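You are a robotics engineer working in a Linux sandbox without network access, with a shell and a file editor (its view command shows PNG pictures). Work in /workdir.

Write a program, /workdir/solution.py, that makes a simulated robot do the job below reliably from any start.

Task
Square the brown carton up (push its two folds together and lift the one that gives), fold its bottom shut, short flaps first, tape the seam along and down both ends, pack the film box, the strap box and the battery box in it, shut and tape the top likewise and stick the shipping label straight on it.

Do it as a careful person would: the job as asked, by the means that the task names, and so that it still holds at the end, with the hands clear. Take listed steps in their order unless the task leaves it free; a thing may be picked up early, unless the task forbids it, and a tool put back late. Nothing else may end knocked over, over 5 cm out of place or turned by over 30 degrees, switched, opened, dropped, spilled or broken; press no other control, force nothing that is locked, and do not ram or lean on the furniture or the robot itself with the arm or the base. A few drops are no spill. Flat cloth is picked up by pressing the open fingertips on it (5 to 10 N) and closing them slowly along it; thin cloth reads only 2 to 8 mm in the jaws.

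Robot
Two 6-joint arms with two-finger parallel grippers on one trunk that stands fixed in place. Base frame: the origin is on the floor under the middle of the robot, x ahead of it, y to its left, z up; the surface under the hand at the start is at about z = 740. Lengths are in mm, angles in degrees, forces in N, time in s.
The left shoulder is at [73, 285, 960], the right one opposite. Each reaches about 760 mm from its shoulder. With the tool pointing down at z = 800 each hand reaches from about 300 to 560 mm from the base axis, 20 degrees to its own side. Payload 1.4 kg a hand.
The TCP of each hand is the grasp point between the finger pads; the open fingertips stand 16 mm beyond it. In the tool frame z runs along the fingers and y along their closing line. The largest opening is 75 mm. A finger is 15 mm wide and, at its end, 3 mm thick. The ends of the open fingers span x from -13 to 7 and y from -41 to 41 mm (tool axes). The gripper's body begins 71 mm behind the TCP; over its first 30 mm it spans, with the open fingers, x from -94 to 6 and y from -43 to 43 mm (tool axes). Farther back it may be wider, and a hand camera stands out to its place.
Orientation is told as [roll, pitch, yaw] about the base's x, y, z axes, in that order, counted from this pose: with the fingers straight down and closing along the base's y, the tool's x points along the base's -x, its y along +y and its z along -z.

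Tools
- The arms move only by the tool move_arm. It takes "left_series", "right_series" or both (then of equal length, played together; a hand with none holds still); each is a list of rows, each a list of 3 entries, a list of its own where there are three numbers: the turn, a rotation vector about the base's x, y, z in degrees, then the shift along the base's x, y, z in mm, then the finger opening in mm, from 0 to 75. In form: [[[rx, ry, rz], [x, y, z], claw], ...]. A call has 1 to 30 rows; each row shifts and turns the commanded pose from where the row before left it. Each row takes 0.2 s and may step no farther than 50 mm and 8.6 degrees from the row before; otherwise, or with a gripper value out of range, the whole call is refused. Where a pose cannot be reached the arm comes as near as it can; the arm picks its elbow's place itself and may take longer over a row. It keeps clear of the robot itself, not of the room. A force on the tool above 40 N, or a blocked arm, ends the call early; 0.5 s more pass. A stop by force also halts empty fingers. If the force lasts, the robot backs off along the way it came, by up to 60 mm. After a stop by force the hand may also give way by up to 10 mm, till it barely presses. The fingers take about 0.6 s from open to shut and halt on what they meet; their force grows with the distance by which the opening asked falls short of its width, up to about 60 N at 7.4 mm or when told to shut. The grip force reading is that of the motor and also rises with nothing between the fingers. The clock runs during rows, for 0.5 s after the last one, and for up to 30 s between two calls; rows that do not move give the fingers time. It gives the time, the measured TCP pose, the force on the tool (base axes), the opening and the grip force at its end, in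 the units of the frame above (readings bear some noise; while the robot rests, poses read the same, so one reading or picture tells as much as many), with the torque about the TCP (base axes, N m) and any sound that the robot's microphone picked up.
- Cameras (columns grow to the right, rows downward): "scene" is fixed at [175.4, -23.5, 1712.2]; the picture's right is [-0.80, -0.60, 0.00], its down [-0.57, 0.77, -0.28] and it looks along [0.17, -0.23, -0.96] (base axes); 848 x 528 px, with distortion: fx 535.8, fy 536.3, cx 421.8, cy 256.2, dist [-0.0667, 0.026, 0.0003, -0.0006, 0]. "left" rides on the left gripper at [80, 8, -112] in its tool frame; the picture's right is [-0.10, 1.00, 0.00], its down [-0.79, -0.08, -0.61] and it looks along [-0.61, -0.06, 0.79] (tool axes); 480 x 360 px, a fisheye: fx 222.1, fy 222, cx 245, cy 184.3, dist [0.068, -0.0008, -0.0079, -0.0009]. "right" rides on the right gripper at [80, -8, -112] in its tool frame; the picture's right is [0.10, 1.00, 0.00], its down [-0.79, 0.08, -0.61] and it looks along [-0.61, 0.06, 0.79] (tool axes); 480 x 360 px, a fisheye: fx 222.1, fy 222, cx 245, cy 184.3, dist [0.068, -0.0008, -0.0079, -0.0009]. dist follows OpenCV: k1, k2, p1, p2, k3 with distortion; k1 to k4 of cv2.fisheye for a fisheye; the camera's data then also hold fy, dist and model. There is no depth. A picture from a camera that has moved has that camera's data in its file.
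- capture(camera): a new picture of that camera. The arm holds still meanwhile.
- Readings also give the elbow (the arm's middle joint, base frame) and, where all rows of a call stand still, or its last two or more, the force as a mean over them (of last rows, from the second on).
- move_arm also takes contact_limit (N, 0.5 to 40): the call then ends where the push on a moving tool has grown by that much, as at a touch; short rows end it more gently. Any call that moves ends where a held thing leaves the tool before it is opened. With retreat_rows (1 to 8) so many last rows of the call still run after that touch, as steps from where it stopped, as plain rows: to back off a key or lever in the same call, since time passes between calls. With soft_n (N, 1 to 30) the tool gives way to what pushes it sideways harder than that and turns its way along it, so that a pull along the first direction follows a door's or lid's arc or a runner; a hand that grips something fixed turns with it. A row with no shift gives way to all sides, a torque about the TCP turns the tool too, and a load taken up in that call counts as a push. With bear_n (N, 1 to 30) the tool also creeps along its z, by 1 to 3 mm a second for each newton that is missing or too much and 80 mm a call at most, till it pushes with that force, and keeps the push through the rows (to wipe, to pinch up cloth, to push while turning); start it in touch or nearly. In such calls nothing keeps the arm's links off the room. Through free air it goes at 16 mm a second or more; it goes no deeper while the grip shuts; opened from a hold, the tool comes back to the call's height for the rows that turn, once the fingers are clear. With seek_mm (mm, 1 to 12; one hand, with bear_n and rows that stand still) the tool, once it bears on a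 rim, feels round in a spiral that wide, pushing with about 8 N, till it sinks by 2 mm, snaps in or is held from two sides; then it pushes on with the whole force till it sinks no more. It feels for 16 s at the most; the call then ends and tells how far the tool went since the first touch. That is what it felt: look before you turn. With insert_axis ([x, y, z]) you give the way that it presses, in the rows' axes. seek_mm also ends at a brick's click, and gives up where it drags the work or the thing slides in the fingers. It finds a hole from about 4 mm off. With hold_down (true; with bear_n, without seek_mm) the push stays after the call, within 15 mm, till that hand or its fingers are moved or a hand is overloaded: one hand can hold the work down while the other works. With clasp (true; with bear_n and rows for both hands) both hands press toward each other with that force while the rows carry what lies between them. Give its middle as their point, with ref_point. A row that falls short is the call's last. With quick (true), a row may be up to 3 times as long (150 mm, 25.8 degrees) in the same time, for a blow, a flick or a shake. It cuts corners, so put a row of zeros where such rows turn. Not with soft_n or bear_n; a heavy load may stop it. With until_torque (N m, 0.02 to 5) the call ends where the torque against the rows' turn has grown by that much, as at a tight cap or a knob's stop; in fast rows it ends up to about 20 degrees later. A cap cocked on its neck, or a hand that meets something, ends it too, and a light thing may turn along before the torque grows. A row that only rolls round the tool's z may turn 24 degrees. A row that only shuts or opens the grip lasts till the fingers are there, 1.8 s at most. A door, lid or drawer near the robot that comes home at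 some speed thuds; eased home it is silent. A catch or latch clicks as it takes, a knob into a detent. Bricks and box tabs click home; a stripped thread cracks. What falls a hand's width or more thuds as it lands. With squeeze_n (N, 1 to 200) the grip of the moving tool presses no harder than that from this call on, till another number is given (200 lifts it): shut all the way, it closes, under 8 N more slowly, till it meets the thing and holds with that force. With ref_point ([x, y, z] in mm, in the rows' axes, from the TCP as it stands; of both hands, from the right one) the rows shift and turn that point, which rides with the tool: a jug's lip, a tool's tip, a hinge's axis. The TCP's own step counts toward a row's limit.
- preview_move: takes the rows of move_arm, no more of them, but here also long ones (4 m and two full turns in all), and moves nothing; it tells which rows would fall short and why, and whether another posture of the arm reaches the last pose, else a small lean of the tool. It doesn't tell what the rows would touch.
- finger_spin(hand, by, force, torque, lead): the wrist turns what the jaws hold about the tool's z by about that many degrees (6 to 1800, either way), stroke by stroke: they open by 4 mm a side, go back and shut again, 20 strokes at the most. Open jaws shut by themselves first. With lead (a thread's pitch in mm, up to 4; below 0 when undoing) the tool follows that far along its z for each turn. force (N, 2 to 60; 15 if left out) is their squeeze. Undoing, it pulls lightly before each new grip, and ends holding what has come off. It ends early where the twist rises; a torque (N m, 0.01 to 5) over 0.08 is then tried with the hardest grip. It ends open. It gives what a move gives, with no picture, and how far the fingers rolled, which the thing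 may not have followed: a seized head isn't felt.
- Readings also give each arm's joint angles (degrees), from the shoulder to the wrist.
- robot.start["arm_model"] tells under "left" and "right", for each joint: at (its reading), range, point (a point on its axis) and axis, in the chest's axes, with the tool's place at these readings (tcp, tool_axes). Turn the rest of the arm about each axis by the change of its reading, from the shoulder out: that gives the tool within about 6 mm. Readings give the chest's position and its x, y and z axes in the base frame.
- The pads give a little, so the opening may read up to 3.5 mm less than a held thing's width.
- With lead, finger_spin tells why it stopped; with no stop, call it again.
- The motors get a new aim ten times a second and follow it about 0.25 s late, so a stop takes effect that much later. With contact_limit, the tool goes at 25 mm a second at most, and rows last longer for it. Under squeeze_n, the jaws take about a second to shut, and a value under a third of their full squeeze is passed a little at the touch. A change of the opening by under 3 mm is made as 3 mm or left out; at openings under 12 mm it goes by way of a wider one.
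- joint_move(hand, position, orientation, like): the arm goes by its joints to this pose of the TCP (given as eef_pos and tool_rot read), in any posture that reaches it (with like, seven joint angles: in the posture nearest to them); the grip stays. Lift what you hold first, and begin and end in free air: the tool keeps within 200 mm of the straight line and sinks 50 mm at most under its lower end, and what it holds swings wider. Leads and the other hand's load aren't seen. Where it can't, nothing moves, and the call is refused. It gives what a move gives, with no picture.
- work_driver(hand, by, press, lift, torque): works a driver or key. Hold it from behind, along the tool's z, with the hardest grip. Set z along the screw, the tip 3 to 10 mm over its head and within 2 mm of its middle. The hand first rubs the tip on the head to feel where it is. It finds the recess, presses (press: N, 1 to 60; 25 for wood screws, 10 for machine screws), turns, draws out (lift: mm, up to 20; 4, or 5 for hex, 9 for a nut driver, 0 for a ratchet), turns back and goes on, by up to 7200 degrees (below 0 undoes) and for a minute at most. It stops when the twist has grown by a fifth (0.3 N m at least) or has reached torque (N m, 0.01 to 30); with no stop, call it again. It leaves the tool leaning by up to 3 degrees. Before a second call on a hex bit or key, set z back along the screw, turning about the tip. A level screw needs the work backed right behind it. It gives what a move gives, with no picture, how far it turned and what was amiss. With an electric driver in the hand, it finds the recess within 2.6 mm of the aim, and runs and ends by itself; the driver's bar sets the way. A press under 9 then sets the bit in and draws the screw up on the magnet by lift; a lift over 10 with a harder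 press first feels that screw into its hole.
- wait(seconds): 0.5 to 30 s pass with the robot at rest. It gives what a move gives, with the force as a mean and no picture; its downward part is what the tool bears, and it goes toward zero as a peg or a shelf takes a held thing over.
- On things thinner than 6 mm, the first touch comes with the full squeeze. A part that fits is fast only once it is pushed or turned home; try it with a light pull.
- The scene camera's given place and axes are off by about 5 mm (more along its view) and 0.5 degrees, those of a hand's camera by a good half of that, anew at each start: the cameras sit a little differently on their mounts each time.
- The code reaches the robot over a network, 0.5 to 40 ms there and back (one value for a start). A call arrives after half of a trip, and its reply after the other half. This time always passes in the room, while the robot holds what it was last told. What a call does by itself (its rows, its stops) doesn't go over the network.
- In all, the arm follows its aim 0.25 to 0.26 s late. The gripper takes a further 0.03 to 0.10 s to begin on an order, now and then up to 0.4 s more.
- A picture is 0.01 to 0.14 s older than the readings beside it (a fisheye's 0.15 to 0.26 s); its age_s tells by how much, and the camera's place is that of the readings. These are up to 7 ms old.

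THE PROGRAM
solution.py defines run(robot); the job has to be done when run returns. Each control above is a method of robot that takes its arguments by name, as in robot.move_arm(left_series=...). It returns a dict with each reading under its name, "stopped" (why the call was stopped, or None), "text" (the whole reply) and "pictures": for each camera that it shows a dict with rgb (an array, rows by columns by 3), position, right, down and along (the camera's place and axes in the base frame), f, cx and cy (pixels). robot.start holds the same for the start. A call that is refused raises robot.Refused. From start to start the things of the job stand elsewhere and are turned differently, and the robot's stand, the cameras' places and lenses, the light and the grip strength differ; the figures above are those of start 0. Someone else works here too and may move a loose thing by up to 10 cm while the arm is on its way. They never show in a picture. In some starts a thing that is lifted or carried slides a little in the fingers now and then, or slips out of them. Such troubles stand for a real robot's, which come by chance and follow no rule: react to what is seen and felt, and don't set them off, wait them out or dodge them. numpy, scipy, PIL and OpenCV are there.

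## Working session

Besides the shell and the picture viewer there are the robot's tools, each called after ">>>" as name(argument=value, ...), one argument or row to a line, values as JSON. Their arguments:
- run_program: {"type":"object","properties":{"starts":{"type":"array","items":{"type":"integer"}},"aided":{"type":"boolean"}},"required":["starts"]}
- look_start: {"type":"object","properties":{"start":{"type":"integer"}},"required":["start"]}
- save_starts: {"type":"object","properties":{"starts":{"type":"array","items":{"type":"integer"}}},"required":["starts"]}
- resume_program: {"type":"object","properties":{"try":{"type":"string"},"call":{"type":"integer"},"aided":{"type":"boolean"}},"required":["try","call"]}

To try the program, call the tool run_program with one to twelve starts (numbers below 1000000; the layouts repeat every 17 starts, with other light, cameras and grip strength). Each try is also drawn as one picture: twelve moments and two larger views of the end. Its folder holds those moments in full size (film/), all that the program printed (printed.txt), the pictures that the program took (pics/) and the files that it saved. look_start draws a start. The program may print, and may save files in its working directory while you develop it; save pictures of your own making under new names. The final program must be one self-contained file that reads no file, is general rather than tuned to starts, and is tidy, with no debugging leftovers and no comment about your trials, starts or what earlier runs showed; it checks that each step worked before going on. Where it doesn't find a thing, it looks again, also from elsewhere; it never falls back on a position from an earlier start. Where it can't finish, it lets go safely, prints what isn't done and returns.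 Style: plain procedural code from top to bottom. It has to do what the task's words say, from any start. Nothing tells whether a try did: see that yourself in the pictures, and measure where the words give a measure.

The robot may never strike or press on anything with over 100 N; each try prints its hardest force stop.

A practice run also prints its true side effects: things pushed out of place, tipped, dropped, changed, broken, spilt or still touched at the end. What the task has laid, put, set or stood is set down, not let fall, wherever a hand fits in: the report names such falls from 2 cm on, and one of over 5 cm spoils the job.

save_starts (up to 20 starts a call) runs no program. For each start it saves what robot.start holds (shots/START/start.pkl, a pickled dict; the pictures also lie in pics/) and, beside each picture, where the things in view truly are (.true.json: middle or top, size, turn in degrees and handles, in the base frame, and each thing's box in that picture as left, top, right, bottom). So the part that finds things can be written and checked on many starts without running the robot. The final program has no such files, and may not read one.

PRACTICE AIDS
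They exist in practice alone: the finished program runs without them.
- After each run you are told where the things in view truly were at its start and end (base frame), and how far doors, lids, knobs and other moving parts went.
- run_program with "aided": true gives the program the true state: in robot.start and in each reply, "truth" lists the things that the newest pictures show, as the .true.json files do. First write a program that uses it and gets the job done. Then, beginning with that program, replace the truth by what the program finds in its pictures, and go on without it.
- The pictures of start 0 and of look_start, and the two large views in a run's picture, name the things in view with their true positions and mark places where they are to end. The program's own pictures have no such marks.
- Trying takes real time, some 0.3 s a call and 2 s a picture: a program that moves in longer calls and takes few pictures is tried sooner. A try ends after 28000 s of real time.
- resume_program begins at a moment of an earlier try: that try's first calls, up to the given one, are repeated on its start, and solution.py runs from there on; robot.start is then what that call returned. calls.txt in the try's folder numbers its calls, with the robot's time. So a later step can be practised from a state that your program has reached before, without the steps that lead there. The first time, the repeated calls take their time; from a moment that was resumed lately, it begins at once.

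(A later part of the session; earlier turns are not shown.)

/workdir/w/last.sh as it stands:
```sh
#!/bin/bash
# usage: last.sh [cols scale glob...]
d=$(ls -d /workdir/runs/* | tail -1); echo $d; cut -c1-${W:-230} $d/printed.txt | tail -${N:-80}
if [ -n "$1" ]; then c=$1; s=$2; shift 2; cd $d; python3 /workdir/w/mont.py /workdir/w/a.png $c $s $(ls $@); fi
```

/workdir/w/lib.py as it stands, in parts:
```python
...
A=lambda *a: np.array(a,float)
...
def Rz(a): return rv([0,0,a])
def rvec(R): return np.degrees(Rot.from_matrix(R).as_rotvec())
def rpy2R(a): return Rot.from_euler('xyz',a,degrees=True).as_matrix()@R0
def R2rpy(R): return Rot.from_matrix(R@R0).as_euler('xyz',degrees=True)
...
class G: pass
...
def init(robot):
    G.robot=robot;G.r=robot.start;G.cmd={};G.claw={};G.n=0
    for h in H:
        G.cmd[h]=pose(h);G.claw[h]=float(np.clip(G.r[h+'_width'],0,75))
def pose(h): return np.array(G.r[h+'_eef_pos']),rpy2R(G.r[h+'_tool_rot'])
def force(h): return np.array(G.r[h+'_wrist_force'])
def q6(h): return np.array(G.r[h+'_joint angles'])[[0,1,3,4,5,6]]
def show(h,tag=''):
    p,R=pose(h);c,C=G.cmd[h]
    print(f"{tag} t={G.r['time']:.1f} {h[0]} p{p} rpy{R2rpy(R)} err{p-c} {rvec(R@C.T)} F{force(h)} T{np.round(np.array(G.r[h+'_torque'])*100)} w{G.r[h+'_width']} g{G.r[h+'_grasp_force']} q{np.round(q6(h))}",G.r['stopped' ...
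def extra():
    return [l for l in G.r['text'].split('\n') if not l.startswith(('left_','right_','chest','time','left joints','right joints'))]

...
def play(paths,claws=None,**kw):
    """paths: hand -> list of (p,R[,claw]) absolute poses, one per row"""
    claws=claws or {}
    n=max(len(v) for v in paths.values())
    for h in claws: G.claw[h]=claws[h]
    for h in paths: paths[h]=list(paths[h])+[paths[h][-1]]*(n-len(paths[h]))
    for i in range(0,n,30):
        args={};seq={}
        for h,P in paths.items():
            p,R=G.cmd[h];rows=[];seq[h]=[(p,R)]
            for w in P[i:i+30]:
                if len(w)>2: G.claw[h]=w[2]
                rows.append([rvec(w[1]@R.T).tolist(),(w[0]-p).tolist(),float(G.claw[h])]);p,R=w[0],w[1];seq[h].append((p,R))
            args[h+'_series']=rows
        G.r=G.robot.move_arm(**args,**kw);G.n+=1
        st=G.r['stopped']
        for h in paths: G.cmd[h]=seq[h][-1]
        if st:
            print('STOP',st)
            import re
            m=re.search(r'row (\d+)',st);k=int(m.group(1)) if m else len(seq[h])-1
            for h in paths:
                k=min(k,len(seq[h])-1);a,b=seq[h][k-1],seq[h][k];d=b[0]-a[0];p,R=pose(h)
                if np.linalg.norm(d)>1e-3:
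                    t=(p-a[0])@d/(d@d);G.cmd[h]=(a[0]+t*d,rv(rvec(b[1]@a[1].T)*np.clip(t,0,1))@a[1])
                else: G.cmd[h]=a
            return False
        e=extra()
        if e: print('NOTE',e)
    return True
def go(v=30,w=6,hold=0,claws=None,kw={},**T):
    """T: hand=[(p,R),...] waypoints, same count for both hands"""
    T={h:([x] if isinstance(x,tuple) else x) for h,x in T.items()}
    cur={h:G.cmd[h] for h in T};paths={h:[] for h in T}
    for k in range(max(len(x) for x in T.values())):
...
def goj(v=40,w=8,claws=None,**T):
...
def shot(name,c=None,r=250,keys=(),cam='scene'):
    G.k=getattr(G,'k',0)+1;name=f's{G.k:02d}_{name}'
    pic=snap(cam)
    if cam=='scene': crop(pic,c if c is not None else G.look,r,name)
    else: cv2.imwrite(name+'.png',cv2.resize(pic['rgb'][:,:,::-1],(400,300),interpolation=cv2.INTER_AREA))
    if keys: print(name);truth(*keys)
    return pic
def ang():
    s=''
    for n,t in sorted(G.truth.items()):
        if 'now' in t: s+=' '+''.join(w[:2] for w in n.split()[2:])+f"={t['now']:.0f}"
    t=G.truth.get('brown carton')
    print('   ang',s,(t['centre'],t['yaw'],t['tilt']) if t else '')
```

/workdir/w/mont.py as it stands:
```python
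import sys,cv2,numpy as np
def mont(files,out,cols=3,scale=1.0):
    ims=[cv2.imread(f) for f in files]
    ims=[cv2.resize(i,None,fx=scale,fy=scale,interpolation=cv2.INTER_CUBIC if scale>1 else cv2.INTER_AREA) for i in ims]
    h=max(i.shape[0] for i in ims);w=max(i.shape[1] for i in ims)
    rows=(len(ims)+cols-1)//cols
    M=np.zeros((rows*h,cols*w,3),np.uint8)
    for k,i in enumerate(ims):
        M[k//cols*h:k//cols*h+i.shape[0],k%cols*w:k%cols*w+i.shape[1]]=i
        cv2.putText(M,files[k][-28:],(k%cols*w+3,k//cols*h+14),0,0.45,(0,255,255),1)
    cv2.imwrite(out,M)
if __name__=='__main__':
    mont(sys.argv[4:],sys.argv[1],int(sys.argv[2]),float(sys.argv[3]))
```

>>> run_program(
  starts=[6],
  aided=true,
)

```text
start 6: the program ran to its end; ended at 35 s after 21 calls; force stops 0; side effects: order strap is still touched; picture: runs/004_start6/film.png
truly, at the start (base frame, mm): film box middle [585.0, -34.0, 759.0], turned -140.0 degrees; brown carton inside top [355.0, -205.0, 818.0], turned -90.0 degrees; strap box middle [379.0, -10.0, 760.0], turned -82.0 degrees; battery box middle [251.0, 42.0, 755.0], turned 142.0 degrees; shipping label middle [505.0, 100.0, 815.0], turned -90.0 degrees; brown carton back bottom flap middle [311.0, -355.0, 751.0], turned to 0.0 degrees (shut 90.0, open 0.0); brown carton front bottom flap middle [311.0, -205.0, 742.0], turned to 0.0 degrees (shut 90.0, open 0.0); brown carton back wall middle [400.0, -355.0, 751.0], turned to 178.0 degrees (shut 90.0, open 0.0); brown carton left bottom flap middle [315.0, -170.0, 748.0], turned to 0.0 degrees (shut 90.0, open 0.0); brown carton left wall middle [400.0, -170.0, 748.0], turned to 2.0 degrees (shut 90.0, open 0.0); brown carton back top flap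 middle [489.0, -355.0, 751.0], turned to 0.0 degrees (shut 90.0, open 0.0); brown carton front top flap middle [489.0, -205.0, 742.0], turned to 0.0 degrees (shut 90.0, open 0.0); brown carton left top flap middle [485.0, -170.0, 748.0], turned to 0.0 degrees (shut 90.0, open 0.0); label feeder middle [531.0, 100.0, 777.0], turned -90.0 degrees; red tape gun middle [414.0, -616.0, 769.0], turned 10.0 degrees
truly, at the end (base frame, mm): film box middle [585.0, -34.0, 759.0], turned -140.0 degrees; brown carton inside top [355.0, -205.0, 818.0], turned -90.0 degrees; strap box middle [380.0, -17.0, 760.0], turned -82.0 degrees; battery box middle [251.0, 42.0, 755.0], turned 142.0 degrees; shipping label middle [505.0, 100.0, 815.0], turned -90.0 degrees; brown carton left wall middle [400.0, -170.0, 748.0], turned to 2.0 degrees (shut 90.0, open 0.0); brown carton left bottom flap middle [315.0, -170.0, 748.0], turned to 0.0 degrees (shut 90.0, open 0.0); brown carton left top flap middle [485.0, -170.0, 748.0], turned to 0.0 degrees (shut 90.0, open 0.0); brown carton front bottom flap middle [311.0, -205.0, 742.0], turned to 0.0 degrees (shut 90.0, open 0.0); brown carton front top flap middle [489.0, -205.0, 742.0], turned to 0.0 degrees (shut 90.0, open 0.0); brown carton back wall middle [400.0, -355.0, 751.0], turned to 178.0 degrees (shut 90.0, open 0.0); label feeder middle [531.0, 100.0, 777.0], turned -90.0 degrees; brown carton back bottom flap middle [311.0, -355.0, 751.0], turned to 0.0 degrees (shut 90.0, open 0.0); brown carton back top flap middle [489.0, -355.0, 751.0], turned to 0.0 degrees (shut 90.0, open 0.0); red tape gun middle [414.0, -616.0, 769.0], turned 10.0 degrees; carton leaflet middle [779.0, -280.0, 873.0], turned -90.0 degrees
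truly, parts that move: brown carton back bottom flap turns from 90 (shut) to 0 (open) degrees: 0 at the start, 0 to 0 on the way, 0 at the end; brown carton front bottom flap turns from 90 (shut) to 0 (open) degrees: 0 at the start, 0 to 0 on the way, 0 at the end; brown carton back wall turns from 90 (shut) to 0 (open) degrees: 178 at the start, 178 to 178 on the way, 178 at the end; brown carton left bottom flap turns from 90 (shut) to 0 (open) degrees: 0 at the start, 0 to 0 on the way, 0 at the end; brown carton left wall turns from 90 (shut) to 0 (open) degrees: 2 at the start, 2 to 2 on the way, 2 at the end; brown carton back top flap turns from 90 (shut) to 0 (open) degrees: 0 at the start, 0 to 0 on the way, 0 at the end; brown carton front top flap turns from 90 (shut) to 0 (open) degrees: 0 at the start, 0 to 0 on the way, 0 at the end; brown carton left top flap turns from 90 (shut) to 0 (open) degrees: 0 at the start, 0 to 0 on the way, 0 at the end
3.6] F[ 4.4 -2.3 -3.4] T[-8. -6. 10.] w0.0 g39.3 q[-20.  47.  84.  63.  72. -23.] 
   ang  babofl=0 batofl=0 bawa=178 frbofl=0 frtofl=0 lebofl=0 letofl=0 lewa=2 
 t=10.1 l p[368.8 -58.6 798.7] rpy[-26.   -0.3   0.7] err[-31.2  27.2  47.6] [ 9.  -0.2  0.7] F[-5.7  6.1  3.6] T[-1. -6. -4.] w0.0 g41.4 q[39. 46. 87. 29. 70. 43.] 
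 t=10.1 r p[ 388.4 -377.2  824.5] rpy[21.9  7.   2.9] err[-11.6  82.2  32.2] [-13.3   6.6   3.7] F[-2.2 -1.8 -3.7] T[-11.  -8.  10.] w0.0 g38.9 q[-19.  45.  83.  67.  72. -23.] 
   ang  babofl=0 batofl=0 bawa=178 frbofl=0 frtofl=0 lebofl=0 letofl=0 lewa=2 
 t=12.6 l p[369.  -59.1 798.7] rpy[-26.1  -0.3   0.7] err[-31.   26.7  47.6] [ 8.9 -0.2  0.7] F[-5.6  6.4  3.5] T[ 3. -4. -4.] w0.0 g41.2 q[39. 46. 87. 29. 70. 43.] 
 t=12.6 r p[ 389.7 -364.   857.9] rpy[21.8  7.   2.8] err[-10.3  81.4  31.8] [-13.4   6.6   3.6] F[-0.7 -0.6 -3.5] T[-10.  -7.  10.] w0.0 g39.4 q[-17.  41.  82.  72.  72. -21.] 
   ang  babofl=0 batofl=0 bawa=178 frbofl=0 frtofl=0 lebofl=0 letofl=0 lewa=2 
 t=15.3 l p[369.  -59.4 798.7] rpy[-26.1  -0.3   0.7] err[-31.   26.4  47.6] [ 8.9 -0.2  0.7] F[-4.3  6.   3.4] T[ 1. -7. -2.] w0.0 g40.9 q[39. 46. 87. 29. 70. 43.] 
 t=15.3 r p[ 391.8 -333.5  894.9] rpy[21.6  7.   2.8] err[-8.2 80.7 31.5] [-13.6   6.6   3.6] F[-0.2 -0.4 -4.4] T[ -7. -10.   7.] w0.0 g39.2 q[-13.  37.  80.  76.  71. -17.] 
   ang  babofl=0 batofl=0 bawa=178 frbofl=0 frtofl=0 lebofl=0 letofl=0 lewa=2 
 t=18.2 l p[369.1 -59.6 798.7] rpy[-26.1  -0.3   0.7] err[-30.9  26.2  47.6] [ 8.9 -0.2  0.7] F[-5.1  5.   3.5] T[  2. -10.  -3.] w0.0 g41.0 q[39. 46. 87. 29. 70. 43.] 
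 t=18.2 r p[ 393.9 -291.5  918.9] rpy[21.4  7.   2.9] err[-6.1 80.6 31.2] [-13.8   6.6   3.7] F[ 0.3 -0.4 -3.2] T[-11. -12.   8.] w0.0 g39.3 q[ -7.  34.  79.  78.  70. -10.] 
   ang  babofl=0 batofl=0 bawa=178 frbofl=0 frtofl=0 lebofl=0 letofl=0 lewa=2 
 t=21.0 l p[369.1 -59.9 798.7] rpy[-26.1  -0.3   0.6] err[-30.9  25.9  47.6] [ 8.9 -0.3  0.6] F[-5.1  4.5  3.6] T[ 2. -7.  0.] w0.0 g41.4 q[39. 46. 87. 29. 70. 43.] 
 t=21.0 r p[ 392.9 -244.   931.6] rpy[21.1  7.4  2.8] err[-7.1 80.2 35.5] [-14.1   7.    3.7] F[ 4.4 -0.6 -0.7] T[-8.  5.  8.] w0.0 g38.9 q[-0. 32. 79. 78. 69. -3.] 
   ang  babofl=0 batofl=0 bawa=178 frbofl=0 frtofl=0 lebofl=0 letofl=0 lewa=2 
UNREACH right [ 400.  -429.2  913.1] [-30.3  48.5  58.8  92.1  60.3 -35.5] -4.1
   ang  babofl=0 batofl=0 bawa=178 frbofl=0 frtofl=0 lebofl=0 letofl=0 lewa=2 
   ang  babofl=0 batofl=0 bawa=178 frbofl=0 frtofl=0 lebofl=0 letofl=0 lewa=2
```

```bash
cd /workdir; w/last.sh 5 0.8 's*.png'
```

```text
/workdir/runs/004_start6
UNREACH right [ 400.  -494.2  873.1] (array([-37. ,  64.1,  39.2,  99.6,  62.7, -42.6]), np.float64(-11.586056808028033))
NOTE ['right hand out of reach, approached as far as the arm can: row 5 (row 5: joint 4 at its end (1 is at the shoulder); short by 19.0 mm and 3.0 degrees)']
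 t=4.3 l p[369.8 -52.  799. ] rpy[-25.6  -0.5   1.2] err[-30.2  20.8  47.9] [ 9.4 -0.4  1.2] F[1.8 0.1 3.5] T[8. 2. 1.] w0.0 g41.6 q[38. 45. 88. 29. 71. 42.] 
 t=4.3 r p[ 398.9 -410.1  809. ] rpy[20.6  4.3  2.2] err[-1.1 79.1 57.9] [-14.5   4.    2.7] F[ 0.6 -0.6  1.9] T[-7.  9.  0.] w0.0 g39.0 q[-23.  48.  80.  65.  73. -26.] 
   ang  babofl=0 batofl=0 bawa=178 frbofl=0 frtofl=0 lebofl=0 letofl=0 lewa=2 
 t=6.5 l p[368.8 -58.1 798.6] rpy[-26.   -0.2   0.7] err[-31.2  27.7  47.5] [ 9.  -0.1  0.7] F[-5.7  6.9  3. ] T[ 3. -4. -6.] w0.0 g41.4 q[39. 46. 87. 29. 70. 43.] 
 t=6.5 r p[ 395.2 -384.1  798.1] rpy[21.4  5.8  2.9] err[-4.8 80.1 45. ] [-13.7   5.4   3.6] F[ 4.9 -2.8 -0.1] T[-4.  5. 13.] w0.0 g39.5 q[-20.  48.  83.  62.  72. -24.] 
   ang  babofl=0 batofl=0 bawa=178 frbofl=0 frtofl=0 lebofl=0 letofl=0 lewa=2 
 t=8.1 l p[368.8 -58.3 798.6] rpy[-26.   -0.3   0.7] err[-31.2  27.5  47.5] [ 9.  -0.2  0.7] F[-6.5  6.2  3. ] T[ 0. -6. -6.] w0.0 g41.6 q[39. 46. 87. 29. 70. 43.] 
 t=8.1 r p[ 394.  -382.7  803.3] rpy[21.5  6.   2.9] err[-6.  80.9 35. ] [-13.6   5.6   3.6] F[ 4.4 -2.3 -3.4] T[-8. -6. 10.] w0.0 g39.3 q[-20.  47.  84.  63.  72. -23.] 
   ang  babofl=0 batofl=0 bawa=178 frbofl=0 frtofl=0 lebofl=0 letofl=0 lewa=2 
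 t=10.1 l p[368.8 -58.6 798.7] rpy[-26.   -0.3   0.7] err[-31.2  27.2  47.6] [ 9.  -0.2  0.7] F[-5.7  6.1  3.6] T[-1. -6. -4.] w0.0 g41.4 q[39. 46. 87. 29. 70. 43.] 
 t=10.1 r p[ 388.4 -377.2  824.5] rpy[21.9  7.   2.9] err[-11.6  82.2  32.2] [-13.3   6.6   3.7] F[-2.2 -1.8 -3.7] T[-11.  -8.  10.] w0.0 g38.9 q[-19.  45.  83.  67.  72. -23.] 
   ang  babofl=0 batofl=0 bawa=178 frbofl=0 frtofl=0 lebofl=0 letofl=0 lewa=2 
 t=12.6 l p[369.  -59.1 798.7] rpy[-26.1  -0.3   0.7] err[-31.   26.7  47.6] [ 8.9 -0.2  0.7] F[-5.6  6.4  3.5] T[ 3. -4. -4.] w0.0 g41.2 q[39. 46. 87. 29. 70. 43.] 
 t=12.6 r p[ 389.7 -364.   857.9] rpy[21.8  7.   2.8] err[-10.3  81.4  31.8] [-13.4   6.6   3.6] F[-0.7 -0.6 -3.5] T[-10.  -7.  10.] w0.0 g39.4 q[-17.  41.  82.  72.  72. -21.] 
   ang  babofl=0 batofl=0 bawa=178 frbofl=0 frtofl=0 lebofl=0 letofl=0 lewa=2 
 t=15.3 l p[369.  -59.4 798.7] rpy[-26.1  -0.3   0.7] err[-31.   26.4  47.6] [ 8.9 -0.2  0.7] F[-4.3  6.   3.4] T[ 1. -7. -2.] w0.0 g40.9 q[39. 46. 87. 29. 70. 43.] 
 t=15.3 r p[ 391.8 -333.5  894.9] rpy[21.6  7.   2.8] err[-8.2 80.7 31.5] [-13.6   6.6   3.6] F[-0.2 -0.4 -4.4] T[ -7. -10.   7.] w0.0 g39.2 q[-13.  37.  80.  76.  71. -17.] 
   ang  babofl=0 batofl=0 bawa=178 frbofl=0 frtofl=0 lebofl=0 letofl=0 lewa=2 
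 t=18.2 l p[369.1 -59.6 798.7] rpy[-26.1  -0.3   0.7] err[-30.9  26.2  47.6] [ 8.9 -0.2  0.7] F[-5.1  5.   3.5] T[  2. -10.  -3.] w0.0 g41.0 q[39. 46. 87. 29. 70. 43.] 
 t=18.2 r p[ 393.9 -291.5  918.9] rpy[21.4  7.   2.9] err[-6.1 80.6 31.2] [-13.8   6.6   3.7] F[ 0.3 -0.4 -3.2] T[-11. -12.   8.] w0.0 g39.3 q[ -7.  34.  79.  78.  70. -10.] 
   ang  babofl=0 batofl=0 bawa=178 frbofl=0 frtofl=0 lebofl=0 letofl=0 lewa=2 
 t=21.0 l p[369.1 -59.9 798.7] rpy[-26.1  -0.3   0.6] err[-30.9  25.9  47.6] [ 8.9 -0.3  0.6] F[-5.1  4.5  3.6] T[ 2. -7.  0.] w0.0 g41.4 q[39. 46. 87. 29. 70. 43.] 
 t=21.0 r p[ 392.9 -244.   931.6] rpy[21.1  7.4  2.8] err[-7.1 80.2 35.5] [-14.1   7.    3.7] F[ 4.4 -0.6 -0.7] T[-8.  5.  8.] w0.0 g38.9 q[-0. 32. 79. 78. 69. -3.] 
   ang  babofl=0 batofl=0 bawa=178 frbofl=0 frtofl=0 lebofl=0 letofl=0 lewa=2 
UNREACH right [ 400.  -429.2  913.1] [-30.3  48.5  58.8  92.1  60.3 -35.5] -4.1
   ang  babofl=0 batofl=0 bawa=178 frbofl=0 frtofl=0 lebofl=0 letofl=0 lewa=2 
   ang  babofl=0 batofl=0 bawa=178 frbofl=0 frtofl=0 lebofl=0 letofl=0 lewa=2 
```

View /workdir/w/a.png

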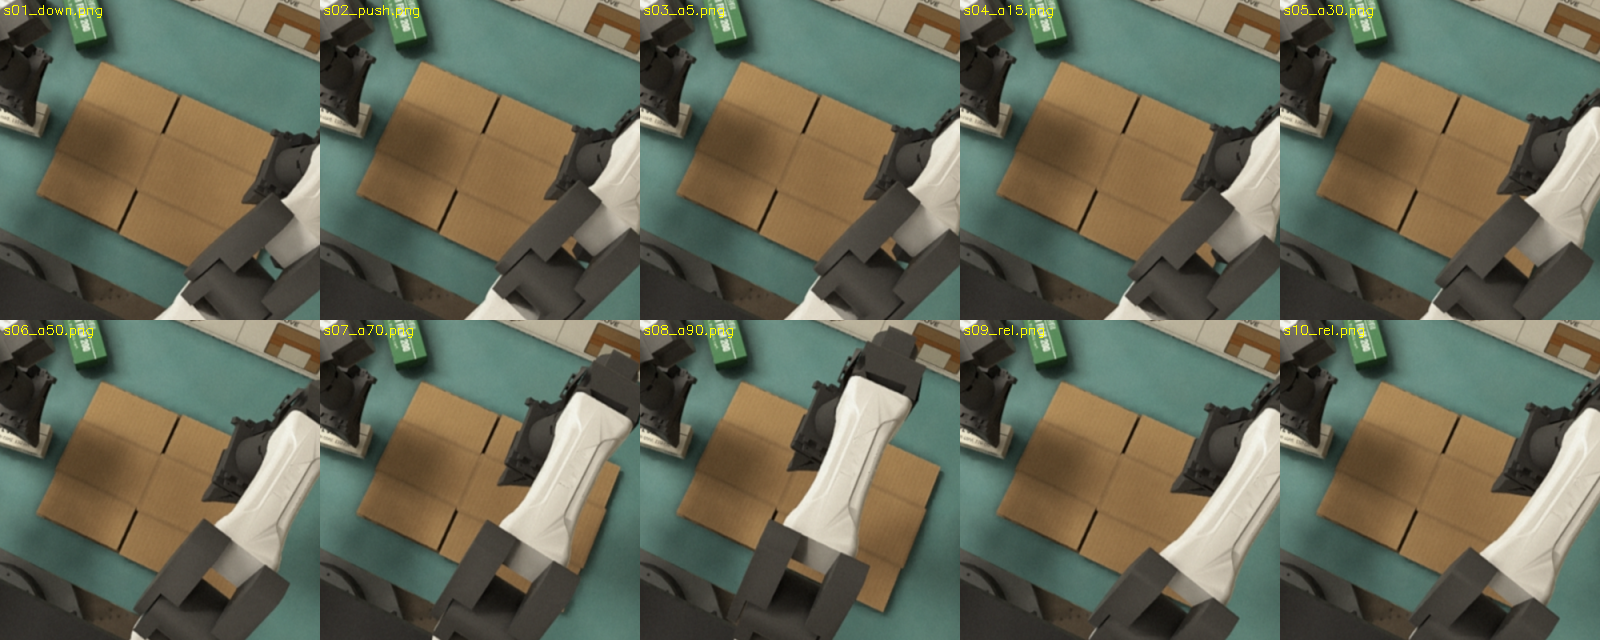

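```bash
cd /workdir; python3 - <<'E'
s=open('w/lib.py').read()
s=s.replace("""        if e: print('NOTE',e)
""","""        if e:
            print('NOTE',e)
            if 'out of reach' in G.r['text'] or 'short by' in G.r['text']:
                for h in paths: G.cmd[h]=pose(h)
                return False
""")
s=s.replace("    G.robot=robot;","    import sys;sys.stdout=open('log.txt','w',buffering=1)\n    G.robot=robot;")
open('w/lib.py','w').write(s)
E
sed -i 's/printed.txt/log.txt/' w/last.sh
cat > solution.py <<'E'
import sys; sys.path.insert(0,'/workdir/w')
from lib import *
def run(robot):
    init(robot);G.look=A(400,-260,800)
    RL=rpy2R([-10,-20,0]);RR=rpy2R([20,-25,0])
    tip=lambda p,R: (A(*p)-16*R[:,2],R)
    goj(left=tip([400,-85,830],RL),right=tip([400,-480,830],RR),claws=dict(left=0,right=0))
    go(v=15,left=tip([400,-85,735],RL),right=tip([400,-480,735],RR),hold=2)
    show('left');show('right');shot('down');ang()
    go(v=5,left=tip([400,-95,738],RL),right=tip([400,-455,740],RR),hold=2)
    show('left');show('right');shot('push');ang()
    for a in (5,15,30,50,70,90):
        r=np.radians(a)
        go(v=6,right=tip([400,-315-140*np.cos(r),743+140*np.sin(r)],RR),hold=2)
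        show('left');show('right');shot(f'a{a}');ang()
    go(v=10,right=tip([400,-420,900],RR),hold=5)
    shot('rel');ang()
    robot.wait(seconds=10);shot('rel');ang()
E
```

```text
(no output)
```

>>> run_program(
  starts=[6],
  aided=true,
)

```text
start 6: the program ran to its end; ended at 36 s after 21 calls; force stops 0; side effects: none; picture: runs/005_start6/film.png
truly, at the start (base frame, mm): film box middle [585.0, -34.0, 759.0], turned -140.0 degrees; brown carton inside top [355.0, -205.0, 818.0], turned -90.0 degrees; strap box middle [379.0, -10.0, 760.0], turned -82.0 degrees; battery box middle [251.0, 42.0, 755.0], turned 142.0 degrees; shipping label middle [505.0, 100.0, 815.0], turned -90.0 degrees; brown carton back bottom flap middle [311.0, -355.0, 751.0], turned to 0.0 degrees (shut 90.0, open 0.0); brown carton front bottom flap middle [311.0, -205.0, 742.0], turned to 0.0 degrees (shut 90.0, open 0.0); brown carton back wall middle [400.0, -355.0, 751.0], turned to 178.0 degrees (shut 90.0, open 0.0); brown carton left bottom flap middle [315.0, -170.0, 748.0], turned to 0.0 degrees (shut 90.0, open 0.0); brown carton left wall middle [400.0, -170.0, 748.0], turned to 2.0 degrees (shut 90.0, open 0.0); brown carton back top flap middle [489.0, -355.0, 751.0], turned to 0.0 degrees (shut 90.0, open 0.0); brown carton front top flap middle [489.0, -205.0, 742.0], turned to 0.0 degrees (shut 90.0, open 0.0); brown carton left top flap middle [485.0, -170.0, 748.0], turned to 0.0 degrees (shut 90.0, open 0.0); label feeder middle [531.0, 100.0, 777.0], turned -90.0 degrees; red tape gun middle [414.0, -616.0, 769.0], turned 10.0 degrees
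truly, at the end (base frame, mm): film box middle [585.0, -34.0, 759.0], turned -140.0 degrees; brown carton inside top [356.0, -192.0, 818.0], turned -91.0 degrees; strap box middle [379.0, -9.0, 760.0], turned -82.0 degrees; battery box middle [251.0, 42.0, 755.0], turned 142.0 degrees; shipping label middle [505.0, 100.0, 815.0], turned -90.0 degrees; brown carton left wall middle [401.0, -157.0, 748.0], turned to 2.0 degrees (shut 90.0, open 0.0); brown carton left bottom flap middle [316.0, -156.0, 748.0], turned to 0.0 degrees (shut 90.0, open 0.0); brown carton left top flap middle [486.0, -158.0, 748.0], turned to 0.0 degrees (shut 90.0, open 0.0); brown carton front bottom flap middle [312.0, -191.0, 742.0], turned to 0.0 degrees (shut 90.0, open 0.0); brown carton front top flap middle [489.0, -194.0, 742.0], turned to 0.0 degrees (shut 90.0, open 0.0); brown carton back wall middle [398.0, -342.0, 751.0], turned to 178.0 degrees (shut 90.0, open 0.0); brown carton right bottom flap middle [313.0, -376.0, 744.0], turned to -0.0 degrees (shut 90.0, open 0.0); brown carton back bottom flap middle [310.0, -341.0, 751.0], turned to 0.0 degrees (shut 90.0, open 0.0); brown carton back top flap middle [487.0, -344.0, 751.0], turned to 0.0 degrees (shut 90.0, open 0.0); label feeder middle [531.0, 100.0, 777.0], turned -90.0 degrees; red tape gun middle [414.0, -616.0, 769.0], turned 10.0 degrees
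truly, parts that move: brown carton back bottom flap turns from 90 (shut) to 0 (open) degrees: 0 at the start, 0 to 0 on the way, 0 at the end; brown carton front bottom flap turns from 90 (shut) to 0 (open) degrees: 0 at the start, 0 to 0 on the way, 0 at the end; brown carton back wall turns from 90 (shut) to 0 (open) degrees: 178 at the start, 178 to 178 on the way, 178 at the end; brown carton left bottom flap turns from 90 (shut) to 0 (open) degrees: 0 at the start, 0 to 0 on the way, 0 at the end; brown carton left wall turns from 90 (shut) to 0 (open) degrees: 2 at the start, 2 to 2 on the way, 2 at the end; brown carton back top flap turns from 90 (shut) to 0 (open) degrees: 0 at the start, 0 to 0 on the way, 0 at the end; brown carton front top flap turns from 90 (shut) to 0 (open) degrees: 0 at the start, 0 to 0 on the way, 0 at the end; brown carton left top flap turns from 90 (shut) to 0 (open) degrees: 0 at the start, 0 to 0 on the way, 0 at the end
```

```bash
cd /workdir; W=150 w/last.sh 5 0.7 's*.png'
```

```text
/workdir/runs/005_start6
 t=4.4 l p[399.3 -86.8 765. ] rpy[-11.1 -20.5  -0.1] err[ 4.7 -4.6 15.2] [-1.  -0.5 -0.5] F[ 2.8 -0.1  3.7] T[  3.   8. -12.] w0.0 g41.6 q[48. 52. 79.
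 t=4.4 r p[ 393.6 -490.9  758.6] rpy[ 19.  -24.3  -0.5] err[-0.  -5.4 10. ] [-0.9  0.7 -0.9] F[-0.4 -1.3  4.8] T[-1. 17. -6.] w0.0 g38.9 q[-38.  41. 1
   ang  babofl=0 batofl=0 bawa=178 frbofl=0 frtofl=0 lebofl=0 letofl=0 lewa=2 
 t=6.6 l p[396.8 -88.6 762.5] rpy[-10.4 -20.4  -0.3] err[2.2 3.6 9.7] [-0.4 -0.4 -0.4] F[-5.8  8.8  2. ] T[ -6.   0. -11.] w0.0 g41.4 q[48. 53. 78. 27
 t=6.6 r p[ 393.9 -488.1  759.4] rpy[ 15.7 -25.6   0.5] err[  0.3 -27.6   5.8] [-3.9 -0.6 -1.3] F[-0.3 -9.5  5.4] T[11.  3. 14.] w0.0 g39.5 q[-37.  39
   ang  babofl=0 batofl=0 bawa=178 frbofl=0 frtofl=0 lebofl=0 letofl=0 lewa=2 
 t=8.2 l p[396.7 -88.7 762.5] rpy[-10.4 -20.3  -0.3] err[2.1 3.5 9.7] [-0.4 -0.3 -0.4] F[-6.4  7.9  2.2] T[ -8.   2. -10.] w0.0 g41.6 q[48. 53. 78. 27
 t=8.2 r p[ 394.8 -469.5  760.7] rpy[ 18.  -24.9   0.8] err[ 1.2 -9.6 -8.1] [-1.8  0.1 -0. ] F[ 4.5 -4.5 -3.4] T[-14.   0.   6.] w0.0 g39.2 q[-36.  38
   ang  babofl=0 batofl=0 bawa=178 frbofl=0 frtofl=0 lebofl=0 letofl=0 lewa=2 
 t=10.2 l p[396.7 -88.7 762.5] rpy[-10.3 -20.4  -0.3] err[2.1 3.5 9.7] [-0.3 -0.4 -0.4] F[-5.5  7.8  2.8] T[-9.  1. -8.] w0.0 g41.4 q[48. 53. 78. 27. 
 t=10.2 r p[ 393.1 -462.4  783.2] rpy[ 18.8 -24.5   0.6] err[-0.5 -6.7 -9.7] [-1.1  0.5  0.1] F[ 2.6 -5.5 -2.9] T[-16.  -3.   5.] w0.0 g38.9 q[-35.  3
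   ang  babofl=0 batofl=0 bawa=178 frbofl=0 frtofl=0 lebofl=0 letofl=0 lewa=2 
 t=12.7 l p[396.7 -88.7 762.5] rpy[-10.2 -20.4  -0.3] err[2.1 3.5 9.7] [-0.2 -0.4 -0.4] F[-5.3  6.6  2.9] T[-5. -1. -8.] w0.0 g41.2 q[48. 53. 78. 27. 
 t=12.7 r p[ 395.1 -448.9  819. ] rpy[ 18.9 -24.9   0.6] err[ 1.5 -7.2 -7.6] [-1.   0.1  0.1] F[ 4.6 -4.7 -0.8] T[-10.  -1.   6.] w0.0 g39.3 q[-33.  2
   ang  babofl=0 batofl=0 bawa=178 frbofl=0 frtofl=0 lebofl=0 letofl=0 lewa=2 
 t=15.4 l p[396.7 -88.8 762.5] rpy[-10.2 -20.4  -0.3] err[2.1 3.4 9.7] [-0.2 -0.4 -0.4] F[-4.7  6.8  2.8] T[-3.  0. -9.] w0.0 g40.9 q[48. 53. 78. 27. 
 t=15.4 r p[ 398.1 -415.7  858. ] rpy[ 19.6 -25.5   0.4] err[ 4.5 -5.2 -5.9] [-0.4 -0.5  0.2] F[ 4.7 -4.5 -0.6] T[ -6. -13.   7.] w0.0 g39.5 q[-29.  2
   ang  babofl=0 batofl=0 bawa=178 frbofl=0 frtofl=0 lebofl=0 letofl=0 lewa=2 
 t=18.3 l p[396.7 -88.8 762.5] rpy[-10.1 -20.4  -0.3] err[2.1 3.4 9.7] [-0.1 -0.4 -0.3] F[-5.6  7.1  3.2] T[-6. -3. -7.] w0.0 g41.0 q[48. 53. 78. 27. 
 t=18.3 r p[ 400.3 -371.   884.4] rpy[ 20.4 -25.9   0.3] err[ 6.7 -2.6 -3.8] [ 0.4 -0.9  0.5] F[ 4.2 -4.3  0. ] T[  5. -11.  10.] w0.0 g39.2 q[-22.  1
   ang  babofl=0 batofl=0 bawa=178 frbofl=0 frtofl=0 lebofl=0 letofl=0 lewa=2 
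 t=21.1 l p[396.7 -88.8 762.5] rpy[-10.1 -20.4  -0.3] err[2.1 3.4 9.7] [-0.1 -0.4 -0.3] F[-5.4  6.9  3.5] T[-7. -4. -7.] w0.0 g40.8 q[48. 53. 78. 27. 
 t=21.1 r p[ 393.8 -320.7  892.6] rpy[ 20.9 -24.3   0.2] err[ 0.2 -0.2 -4. ] [0.8 0.7 0.6] F[ 5.9 -4.  -0.3] T[ 7.  6. 10.] w0.0 g38.9 q[-14.  10. 117
   ang  babofl=0 batofl=0 bawa=178 frbofl=0 frtofl=0 lebofl=0 letofl=0 lewa=2 
   ang  babofl=0 batofl=0 bawa=178 frbofl=0 frtofl=0 lebofl=0 letofl=0 lewa=2 
   ang  babofl=0 batofl=0 bawa=178 frbofl=0 frtofl=0 lebofl=0 letofl=0 lewa=2 
```

View /workdir/w/a.png

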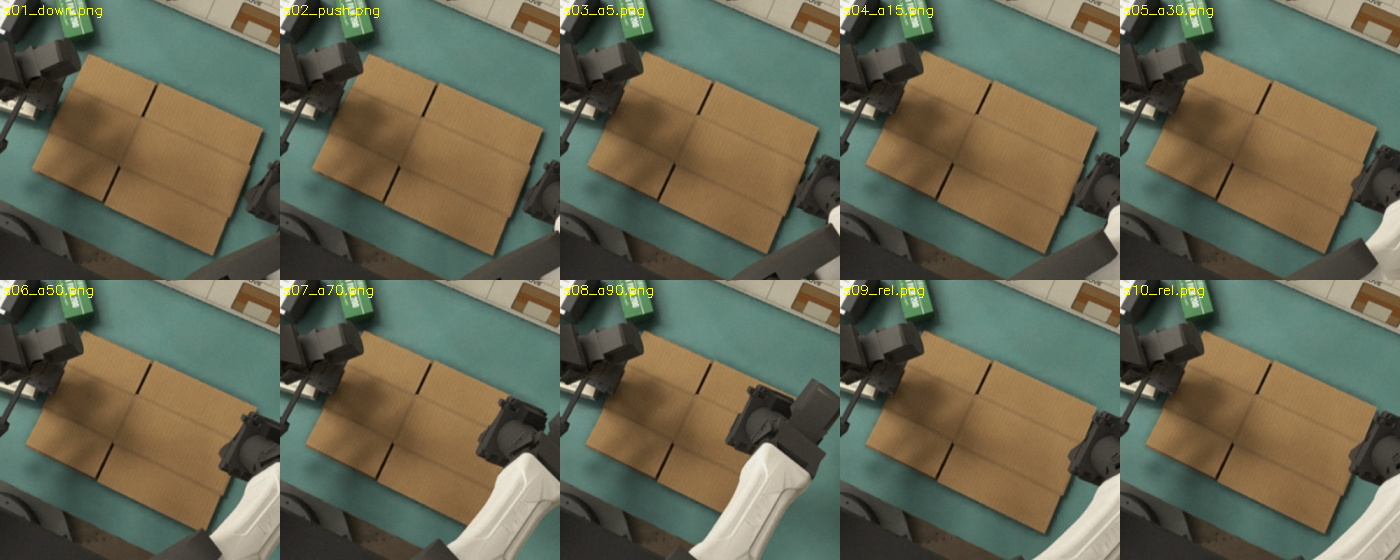

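```bash
cd /workdir; python3 - <<'E'
s=open('w/lib.py').read()
s=s.replace("""        e=extra()
""","""        with open('/workdir/w/stiff.pkl','ab') as f:
            for h in paths: pickle.dump((h,G.cmd[h],q6(h),force(h),np.array(G.r[h+'_torque'])),f)
        e=extra()
""")
s=s.replace("""p{p} rpy{R2rpy(R)} err{p-c} {rvec(R@C.T)} F{force(h)} T{np.round(np.array(G.r[h+'_torque'])*100)} w{G.r[h+'_width']} g{G.r[h+'_grasp_force']} q{np.round(q6(h))}",""","""tip{I(p+16*R[:,2])} err{I(p-c)} {I(rvec(R@C.T))} F{I(force(h))} w{G.r[h+'_width']} q{I(q6(h))}",""")
s=s.replace("def show(","def I(v): return '['+' '.join(str(int(round(x))) for x in v)+']'\ndef tip(p,R): return (np.array(p,float)-16*R[:,2],R)\ndef show(")
open('w/lib.py','w').write(s)
E
cat > solution.py <<'E'
import sys; sys.path.insert(0,'/workdir/w')
from lib import *
def run(robot):
    init(robot)
    t={t['name']:t for t in robot.start['truth']}['brown carton inside']
    Z=Rz(t['yaw']+90);c=A(*t['top'][:2],740)+Z@A(45,0,0);G.look=c+A(0,-60,60)
    W=lambda x,y,z: c+Z@A(x,y,z)
    RL=Z@rpy2R([-15,-20,0]);RR=Z@rpy2R([20,-25,0])
    goj(left=tip(W(0,130,80),RL),right=tip(W(0,-280,80),RR),claws=dict(left=0,right=0))
    go(v=15,left=tip(W(0,130,-6),RL),right=tip(W(0,-280,-6),RR),hold=2)
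    show('left');show('right');shot('down');ang()
    go(v=5,left=tip(W(0,85,-6),RL),right=tip(W(0,-220,-3),RR),hold=2)
    show('left');show('right');shot('push');ang()
    for a in (5,15,30,50,70,90,110):
        r=np.radians(a);d=115 if a<40 else 130
        go(v=6,right=tip(W(0,-110-d*np.cos(r),3+150*np.sin(r)),RR),hold=2)
        show('left');show('right');shot(f'a{a}');ang()
    go(v=10,right=tip(W(0,-230,160),RR),hold=5)
    shot('rel');ang()
    robot.wait(seconds=10);shot('rel');ang()
E
```

```text
(no output)
```

>>> run_program(
  starts=[15],
  aided=true,
)

```text
start 15: the program ran to its end; ended at 40 s after 23 calls; force stops 0; side effects: none; picture: runs/006_start15/film.png
truly, at the start (base frame, mm): film box middle [684.0, 59.0, 759.0], turned 25.0 degrees; brown carton inside top [466.0, -91.0, 818.0], turned -99.0 degrees; strap box middle [438.0, 132.0, 760.0], turned -30.0 degrees; battery box middle [488.0, 291.0, 755.0], turned -56.0 degrees; shipping label middle [651.0, 192.0, 815.0], turned -80.0 degrees; brown carton front bottom flap middle [422.0, -84.0, 742.0], turned to 0.0 degrees (shut 90.0, open 0.0); brown carton left bottom flap middle [432.0, -50.0, 748.0], turned to 0.0 degrees (shut 90.0, open 0.0); brown carton back bottom flap middle [398.0, -232.0, 751.0], turned to 0.0 degrees (shut 90.0, open 0.0); brown carton right bottom flap middle [397.0, -268.0, 744.0], turned to -0.0 degrees (shut 90.0, open 0.0); brown carton left wall middle [516.0, -64.0, 748.0], turned to 2.0 degrees (shut 90.0, open 0.0); brown carton back wall middle [486.0, -246.0, 751.0], turned to 178.0 degrees (shut 90.0, open 0.0); brown carton right wall middle [481.0, -281.0, 744.0], turned to 2.0 degrees (shut 90.0, open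 0.0); brown carton left top flap middle [599.0, -77.0, 748.0], turned to 0.0 degrees (shut 90.0, open 0.0); brown carton front top flap middle [598.0, -113.0, 742.0], turned to 0.0 degrees (shut 90.0, open 0.0); label feeder middle [676.0, 196.0, 777.0], turned -80.0 degrees; brown carton back top flap middle [574.0, -261.0, 751.0], turned to 0.0 degrees (shut 90.0, open 0.0)
truly, at the end (base frame, mm): film box middle [685.0, 79.0, 759.0], turned 10.0 degrees; brown carton inside top [501.0, -90.0, 819.0], turned -83.0 degrees; strap box middle [438.0, 132.0, 760.0], turned -30.0 degrees; battery box middle [488.0, 291.0, 755.0], turned -56.0 degrees; shipping label middle [651.0, 192.0, 815.0], turned -80.0 degrees; brown carton left wall middle [541.0, -50.0, 748.0], turned to 2.0 degrees (shut 90.0, open 0.0); brown carton left bottom flap middle [457.0, -60.0, 748.0], turned to 0.3 degrees (shut 90.0, open 0.0); brown carton left top flap middle [626.0, -40.0, 748.0], turned to 0.3 degrees (shut 90.0, open 0.0); brown carton front bottom flap middle [457.0, -96.0, 742.0], turned to -0.1 degrees (shut 90.0, open 0.0); brown carton front top flap middle [634.0, -74.0, 742.0], turned to -0.1 degrees (shut 90.0, open 0.0); label feeder middle [676.0, 196.0, 777.0], turned -80.0 degrees; red tape gun middle [564.0, -516.0, 769.0], turned 10.0 degrees; brown carton back wall middle [564.0, -234.0, 751.0], turned to 178.0 degrees (shut 90.0, open 0.0); brown carton right bottom flap middle [484.0, -279.0, 744.0], turned to -0.2 degrees (shut 90.0, open 0.0); brown carton right wall middle [568.0, -269.0, 744.0], turned to 2.0 degrees (shut 90.0, open 0.0); brown carton back bottom flap middle [476.0, -244.0, 751.0], turned to 0.6 degrees (shut 90.0, open 0.0)
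truly, parts that move: brown carton front bottom flap turns from 90 (shut) to 0 (open) degrees: 0 at the start, -0.1 to 0 on the way, -0.1 at the end; brown carton left bottom flap turns from 90 (shut) to 0 (open) degrees: 0 at the start, 0 to 0.3 on the way, 0.3 at the end; brown carton back bottom flap turns from 90 (shut) to 0 (open) degrees: 0 at the start, 0 to 0.6 on the way, 0.6 at the end; brown carton right bottom flap turns from 90 (shut) to 0 (open) degrees: -0 at the start, -0.2 to -0 on the way, -0.2 at the end; brown carton left wall turns from 90 (shut) to 0 (open) degrees: 2 at the start, 2 to 2 on the way, 2 at the end; brown carton back wall turns from 90 (shut) to 0 (open) degrees: 178 at the start, 178 to 178 on the way, 178 at the end; brown carton right wall turns from 90 (shut) to 0 (open) degrees: 2 at the start, 2 to 2 on the way, 2 at the end; brown carton left top flap turns from 90 (shut) to 0 (open) degrees: 0 at the start, 0 to 0.3 on the way, 0.3 at the end
```

```bash
cd /workdir; W=150 w/last.sh 4 0.8 's*.png'
```

```text
/workdir/runs/006_start15
 t=4.8 l tip[538 32 749] err[7 2 15] [0 -1 1] F[0 0 2] w0.0 q[25 60 67 29 82 16] 
 t=4.8 r tip[471 -380 744] err[4 -5 10] [-1 0 -1] F[0 -1 3] w0.0 q[-20 39 110 9 66 -10] 
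   ang  babofl=0 batofl=0 bawa=178 frbofl=0 frtofl=0 lebofl=0 letofl=0 lewa=2 ritofl=-0 
 t=8.4 l tip[529 7 742] err[5 20 8] [2 0 1] F[-10 8 3] w0.0 q[29 63 62 32 85 18] 
 t=8.4 r tip[473 -350 740] err[-3 -34 3] [-4 1 -3] F[0 -9 7] w0.0 q[-14 38 113 6 73 -4] 
   ang  babofl=0 batofl=0 bawa=178 frbofl=0 frtofl=0 lebofl=0 letofl=0 lewa=2 ribofl=-0 ritofl=-0 
 t=10.1 l tip[529 7 742] err[5 21 8] [2 0 1] F[-10 10 4] w0.0 q[29 63 62 33 85 19] 
 t=10.1 r tip[475 -350 744] err[-1 -29 -12] [-5 1 -3] F[4 -8 -4] w0.0 q[-14 37 113 6 74 -4] 
   ang  babofl=0 batofl=0 bawa=178 frbofl=0 frtofl=0 lebofl=0 letofl=0 lewa=2 ribofl=-0 ritofl=-0 
 t=12.0 l tip[529 7 742] err[5 21 8] [2 0 1] F[-9 9 4] w0.0 q[29 63 62 33 85 19] 
 t=12.0 r tip[474 -349 767] err[-2 -31 -15] [-5 1 -3] F[1 -7 -4] w0.0 q[-13 33 113 10 74 -4] 
   ang  babofl=0 batofl=0 bawa=178 frbofl=0 frtofl=0 lebofl=0 letofl=0 lewa=2 ribofl=-0 ritofl=-0 
 t=14.3 l tip[529 8 742] err[5 21 8] [2 0 1] F[-9 10 3] w0.0 q[29 63 62 33 85 19] 
 t=14.3 r tip[476 -345 802] err[-2 -38 -16] [-6 0 -3] F[-2 -8 -4] w0.0 q[-12 28 111 16 76 -3] 
   ang  babofl=0 batofl=0 bawa=178 frbofl=0 frtofl=0 lebofl=0 letofl=0 lewa=2 ribofl=-0 ritofl=-0 
 t=16.9 l tip[529 8 742] err[5 21 8] [2 0 1] F[-9 9 3] w0.0 q[29 63 61 33 85 19] 
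 t=16.9 r tip[484 -335 846] err[4 -44 -11] [-7 -1 -4] F[-2 -10 -2] w0.0 q[-10 23 107 23 78 0] 
   ang  babofl=0 batofl=0 bawa=178 frbofl=0 frtofl=0 lebofl=0 letofl=0 lewa=2 ribofl=-0 ritofl=-0 
 t=19.4 l tip[530 10 742] err[6 23 8] [3 0 2] F[-8 9 5] w0.0 q[29 63 61 33 86 19] 
 t=19.4 r tip[500 -322 881] err[13 -68 -2] [-11 -3 -6] F[-3 -14 1] w0.0 q[-6 20 103 26 84 3] 
   ang  babofl=0 batofl=0 bawa=178 frbofl=0 frtofl=0 lebofl=0 letofl=0 lewa=2 ribofl=-0 ritofl=-0 riwa=2 
 t=21.9 l tip[531 13 742] err[7 26 8] [4 0 2] F[-7 9 5] w0.0 q[29 63 61 34 86 19] 
 t=21.9 r tip[525 -306 908] err[30 -95 14] [-15 -7 -9] F[-1 -19 5] w0.0 q[-1 20 98 27 91 8] 
   ang  babofl=0 batofl=0 bawa=178 frbofl=0 frtofl=0 lebofl=0 letofl=0 lewa=2 ribofl=-0 ritofl=-0 riwa=2 
STOP stopped in row 10 (right hand): the arm was blocked (hand on something outside); the commanded pose is now the measured one
 t=24.9 l tip[532 30 742] err[8 42 9] [6 0 4] F[-1 2 2] w0.0 q[28 63 61 36 88 19] stopped in row 10 (right hand): the arm was blocked (hand on somethi
 t=24.9 r tip[576 -269 954] err[71 -101 67] [-14 -19 -14] F[1 -1 0] w0.0 q[5 20 95 18 97 14] stopped in row 10 (right hand): the arm was blocked (hand
   ang  babofl=0 batofl=0 bawa=178 frbofl=-0 frtofl=-0 lebofl=0 letofl=0 lewa=2 ribofl=-0 ritofl=-0 riwa=2 
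NOTE ['stops so far: 1']
   ang  babofl=1 bawa=178 frbofl=-0 frtofl=-0 lebofl=0 letofl=0 lewa=2 ribofl=-0 riwa=2 
   ang  babofl=1 bawa=178 frbofl=-0 frtofl=-0 lebofl=0 letofl=0 lewa=2 ribofl=-0 riwa=2 
```

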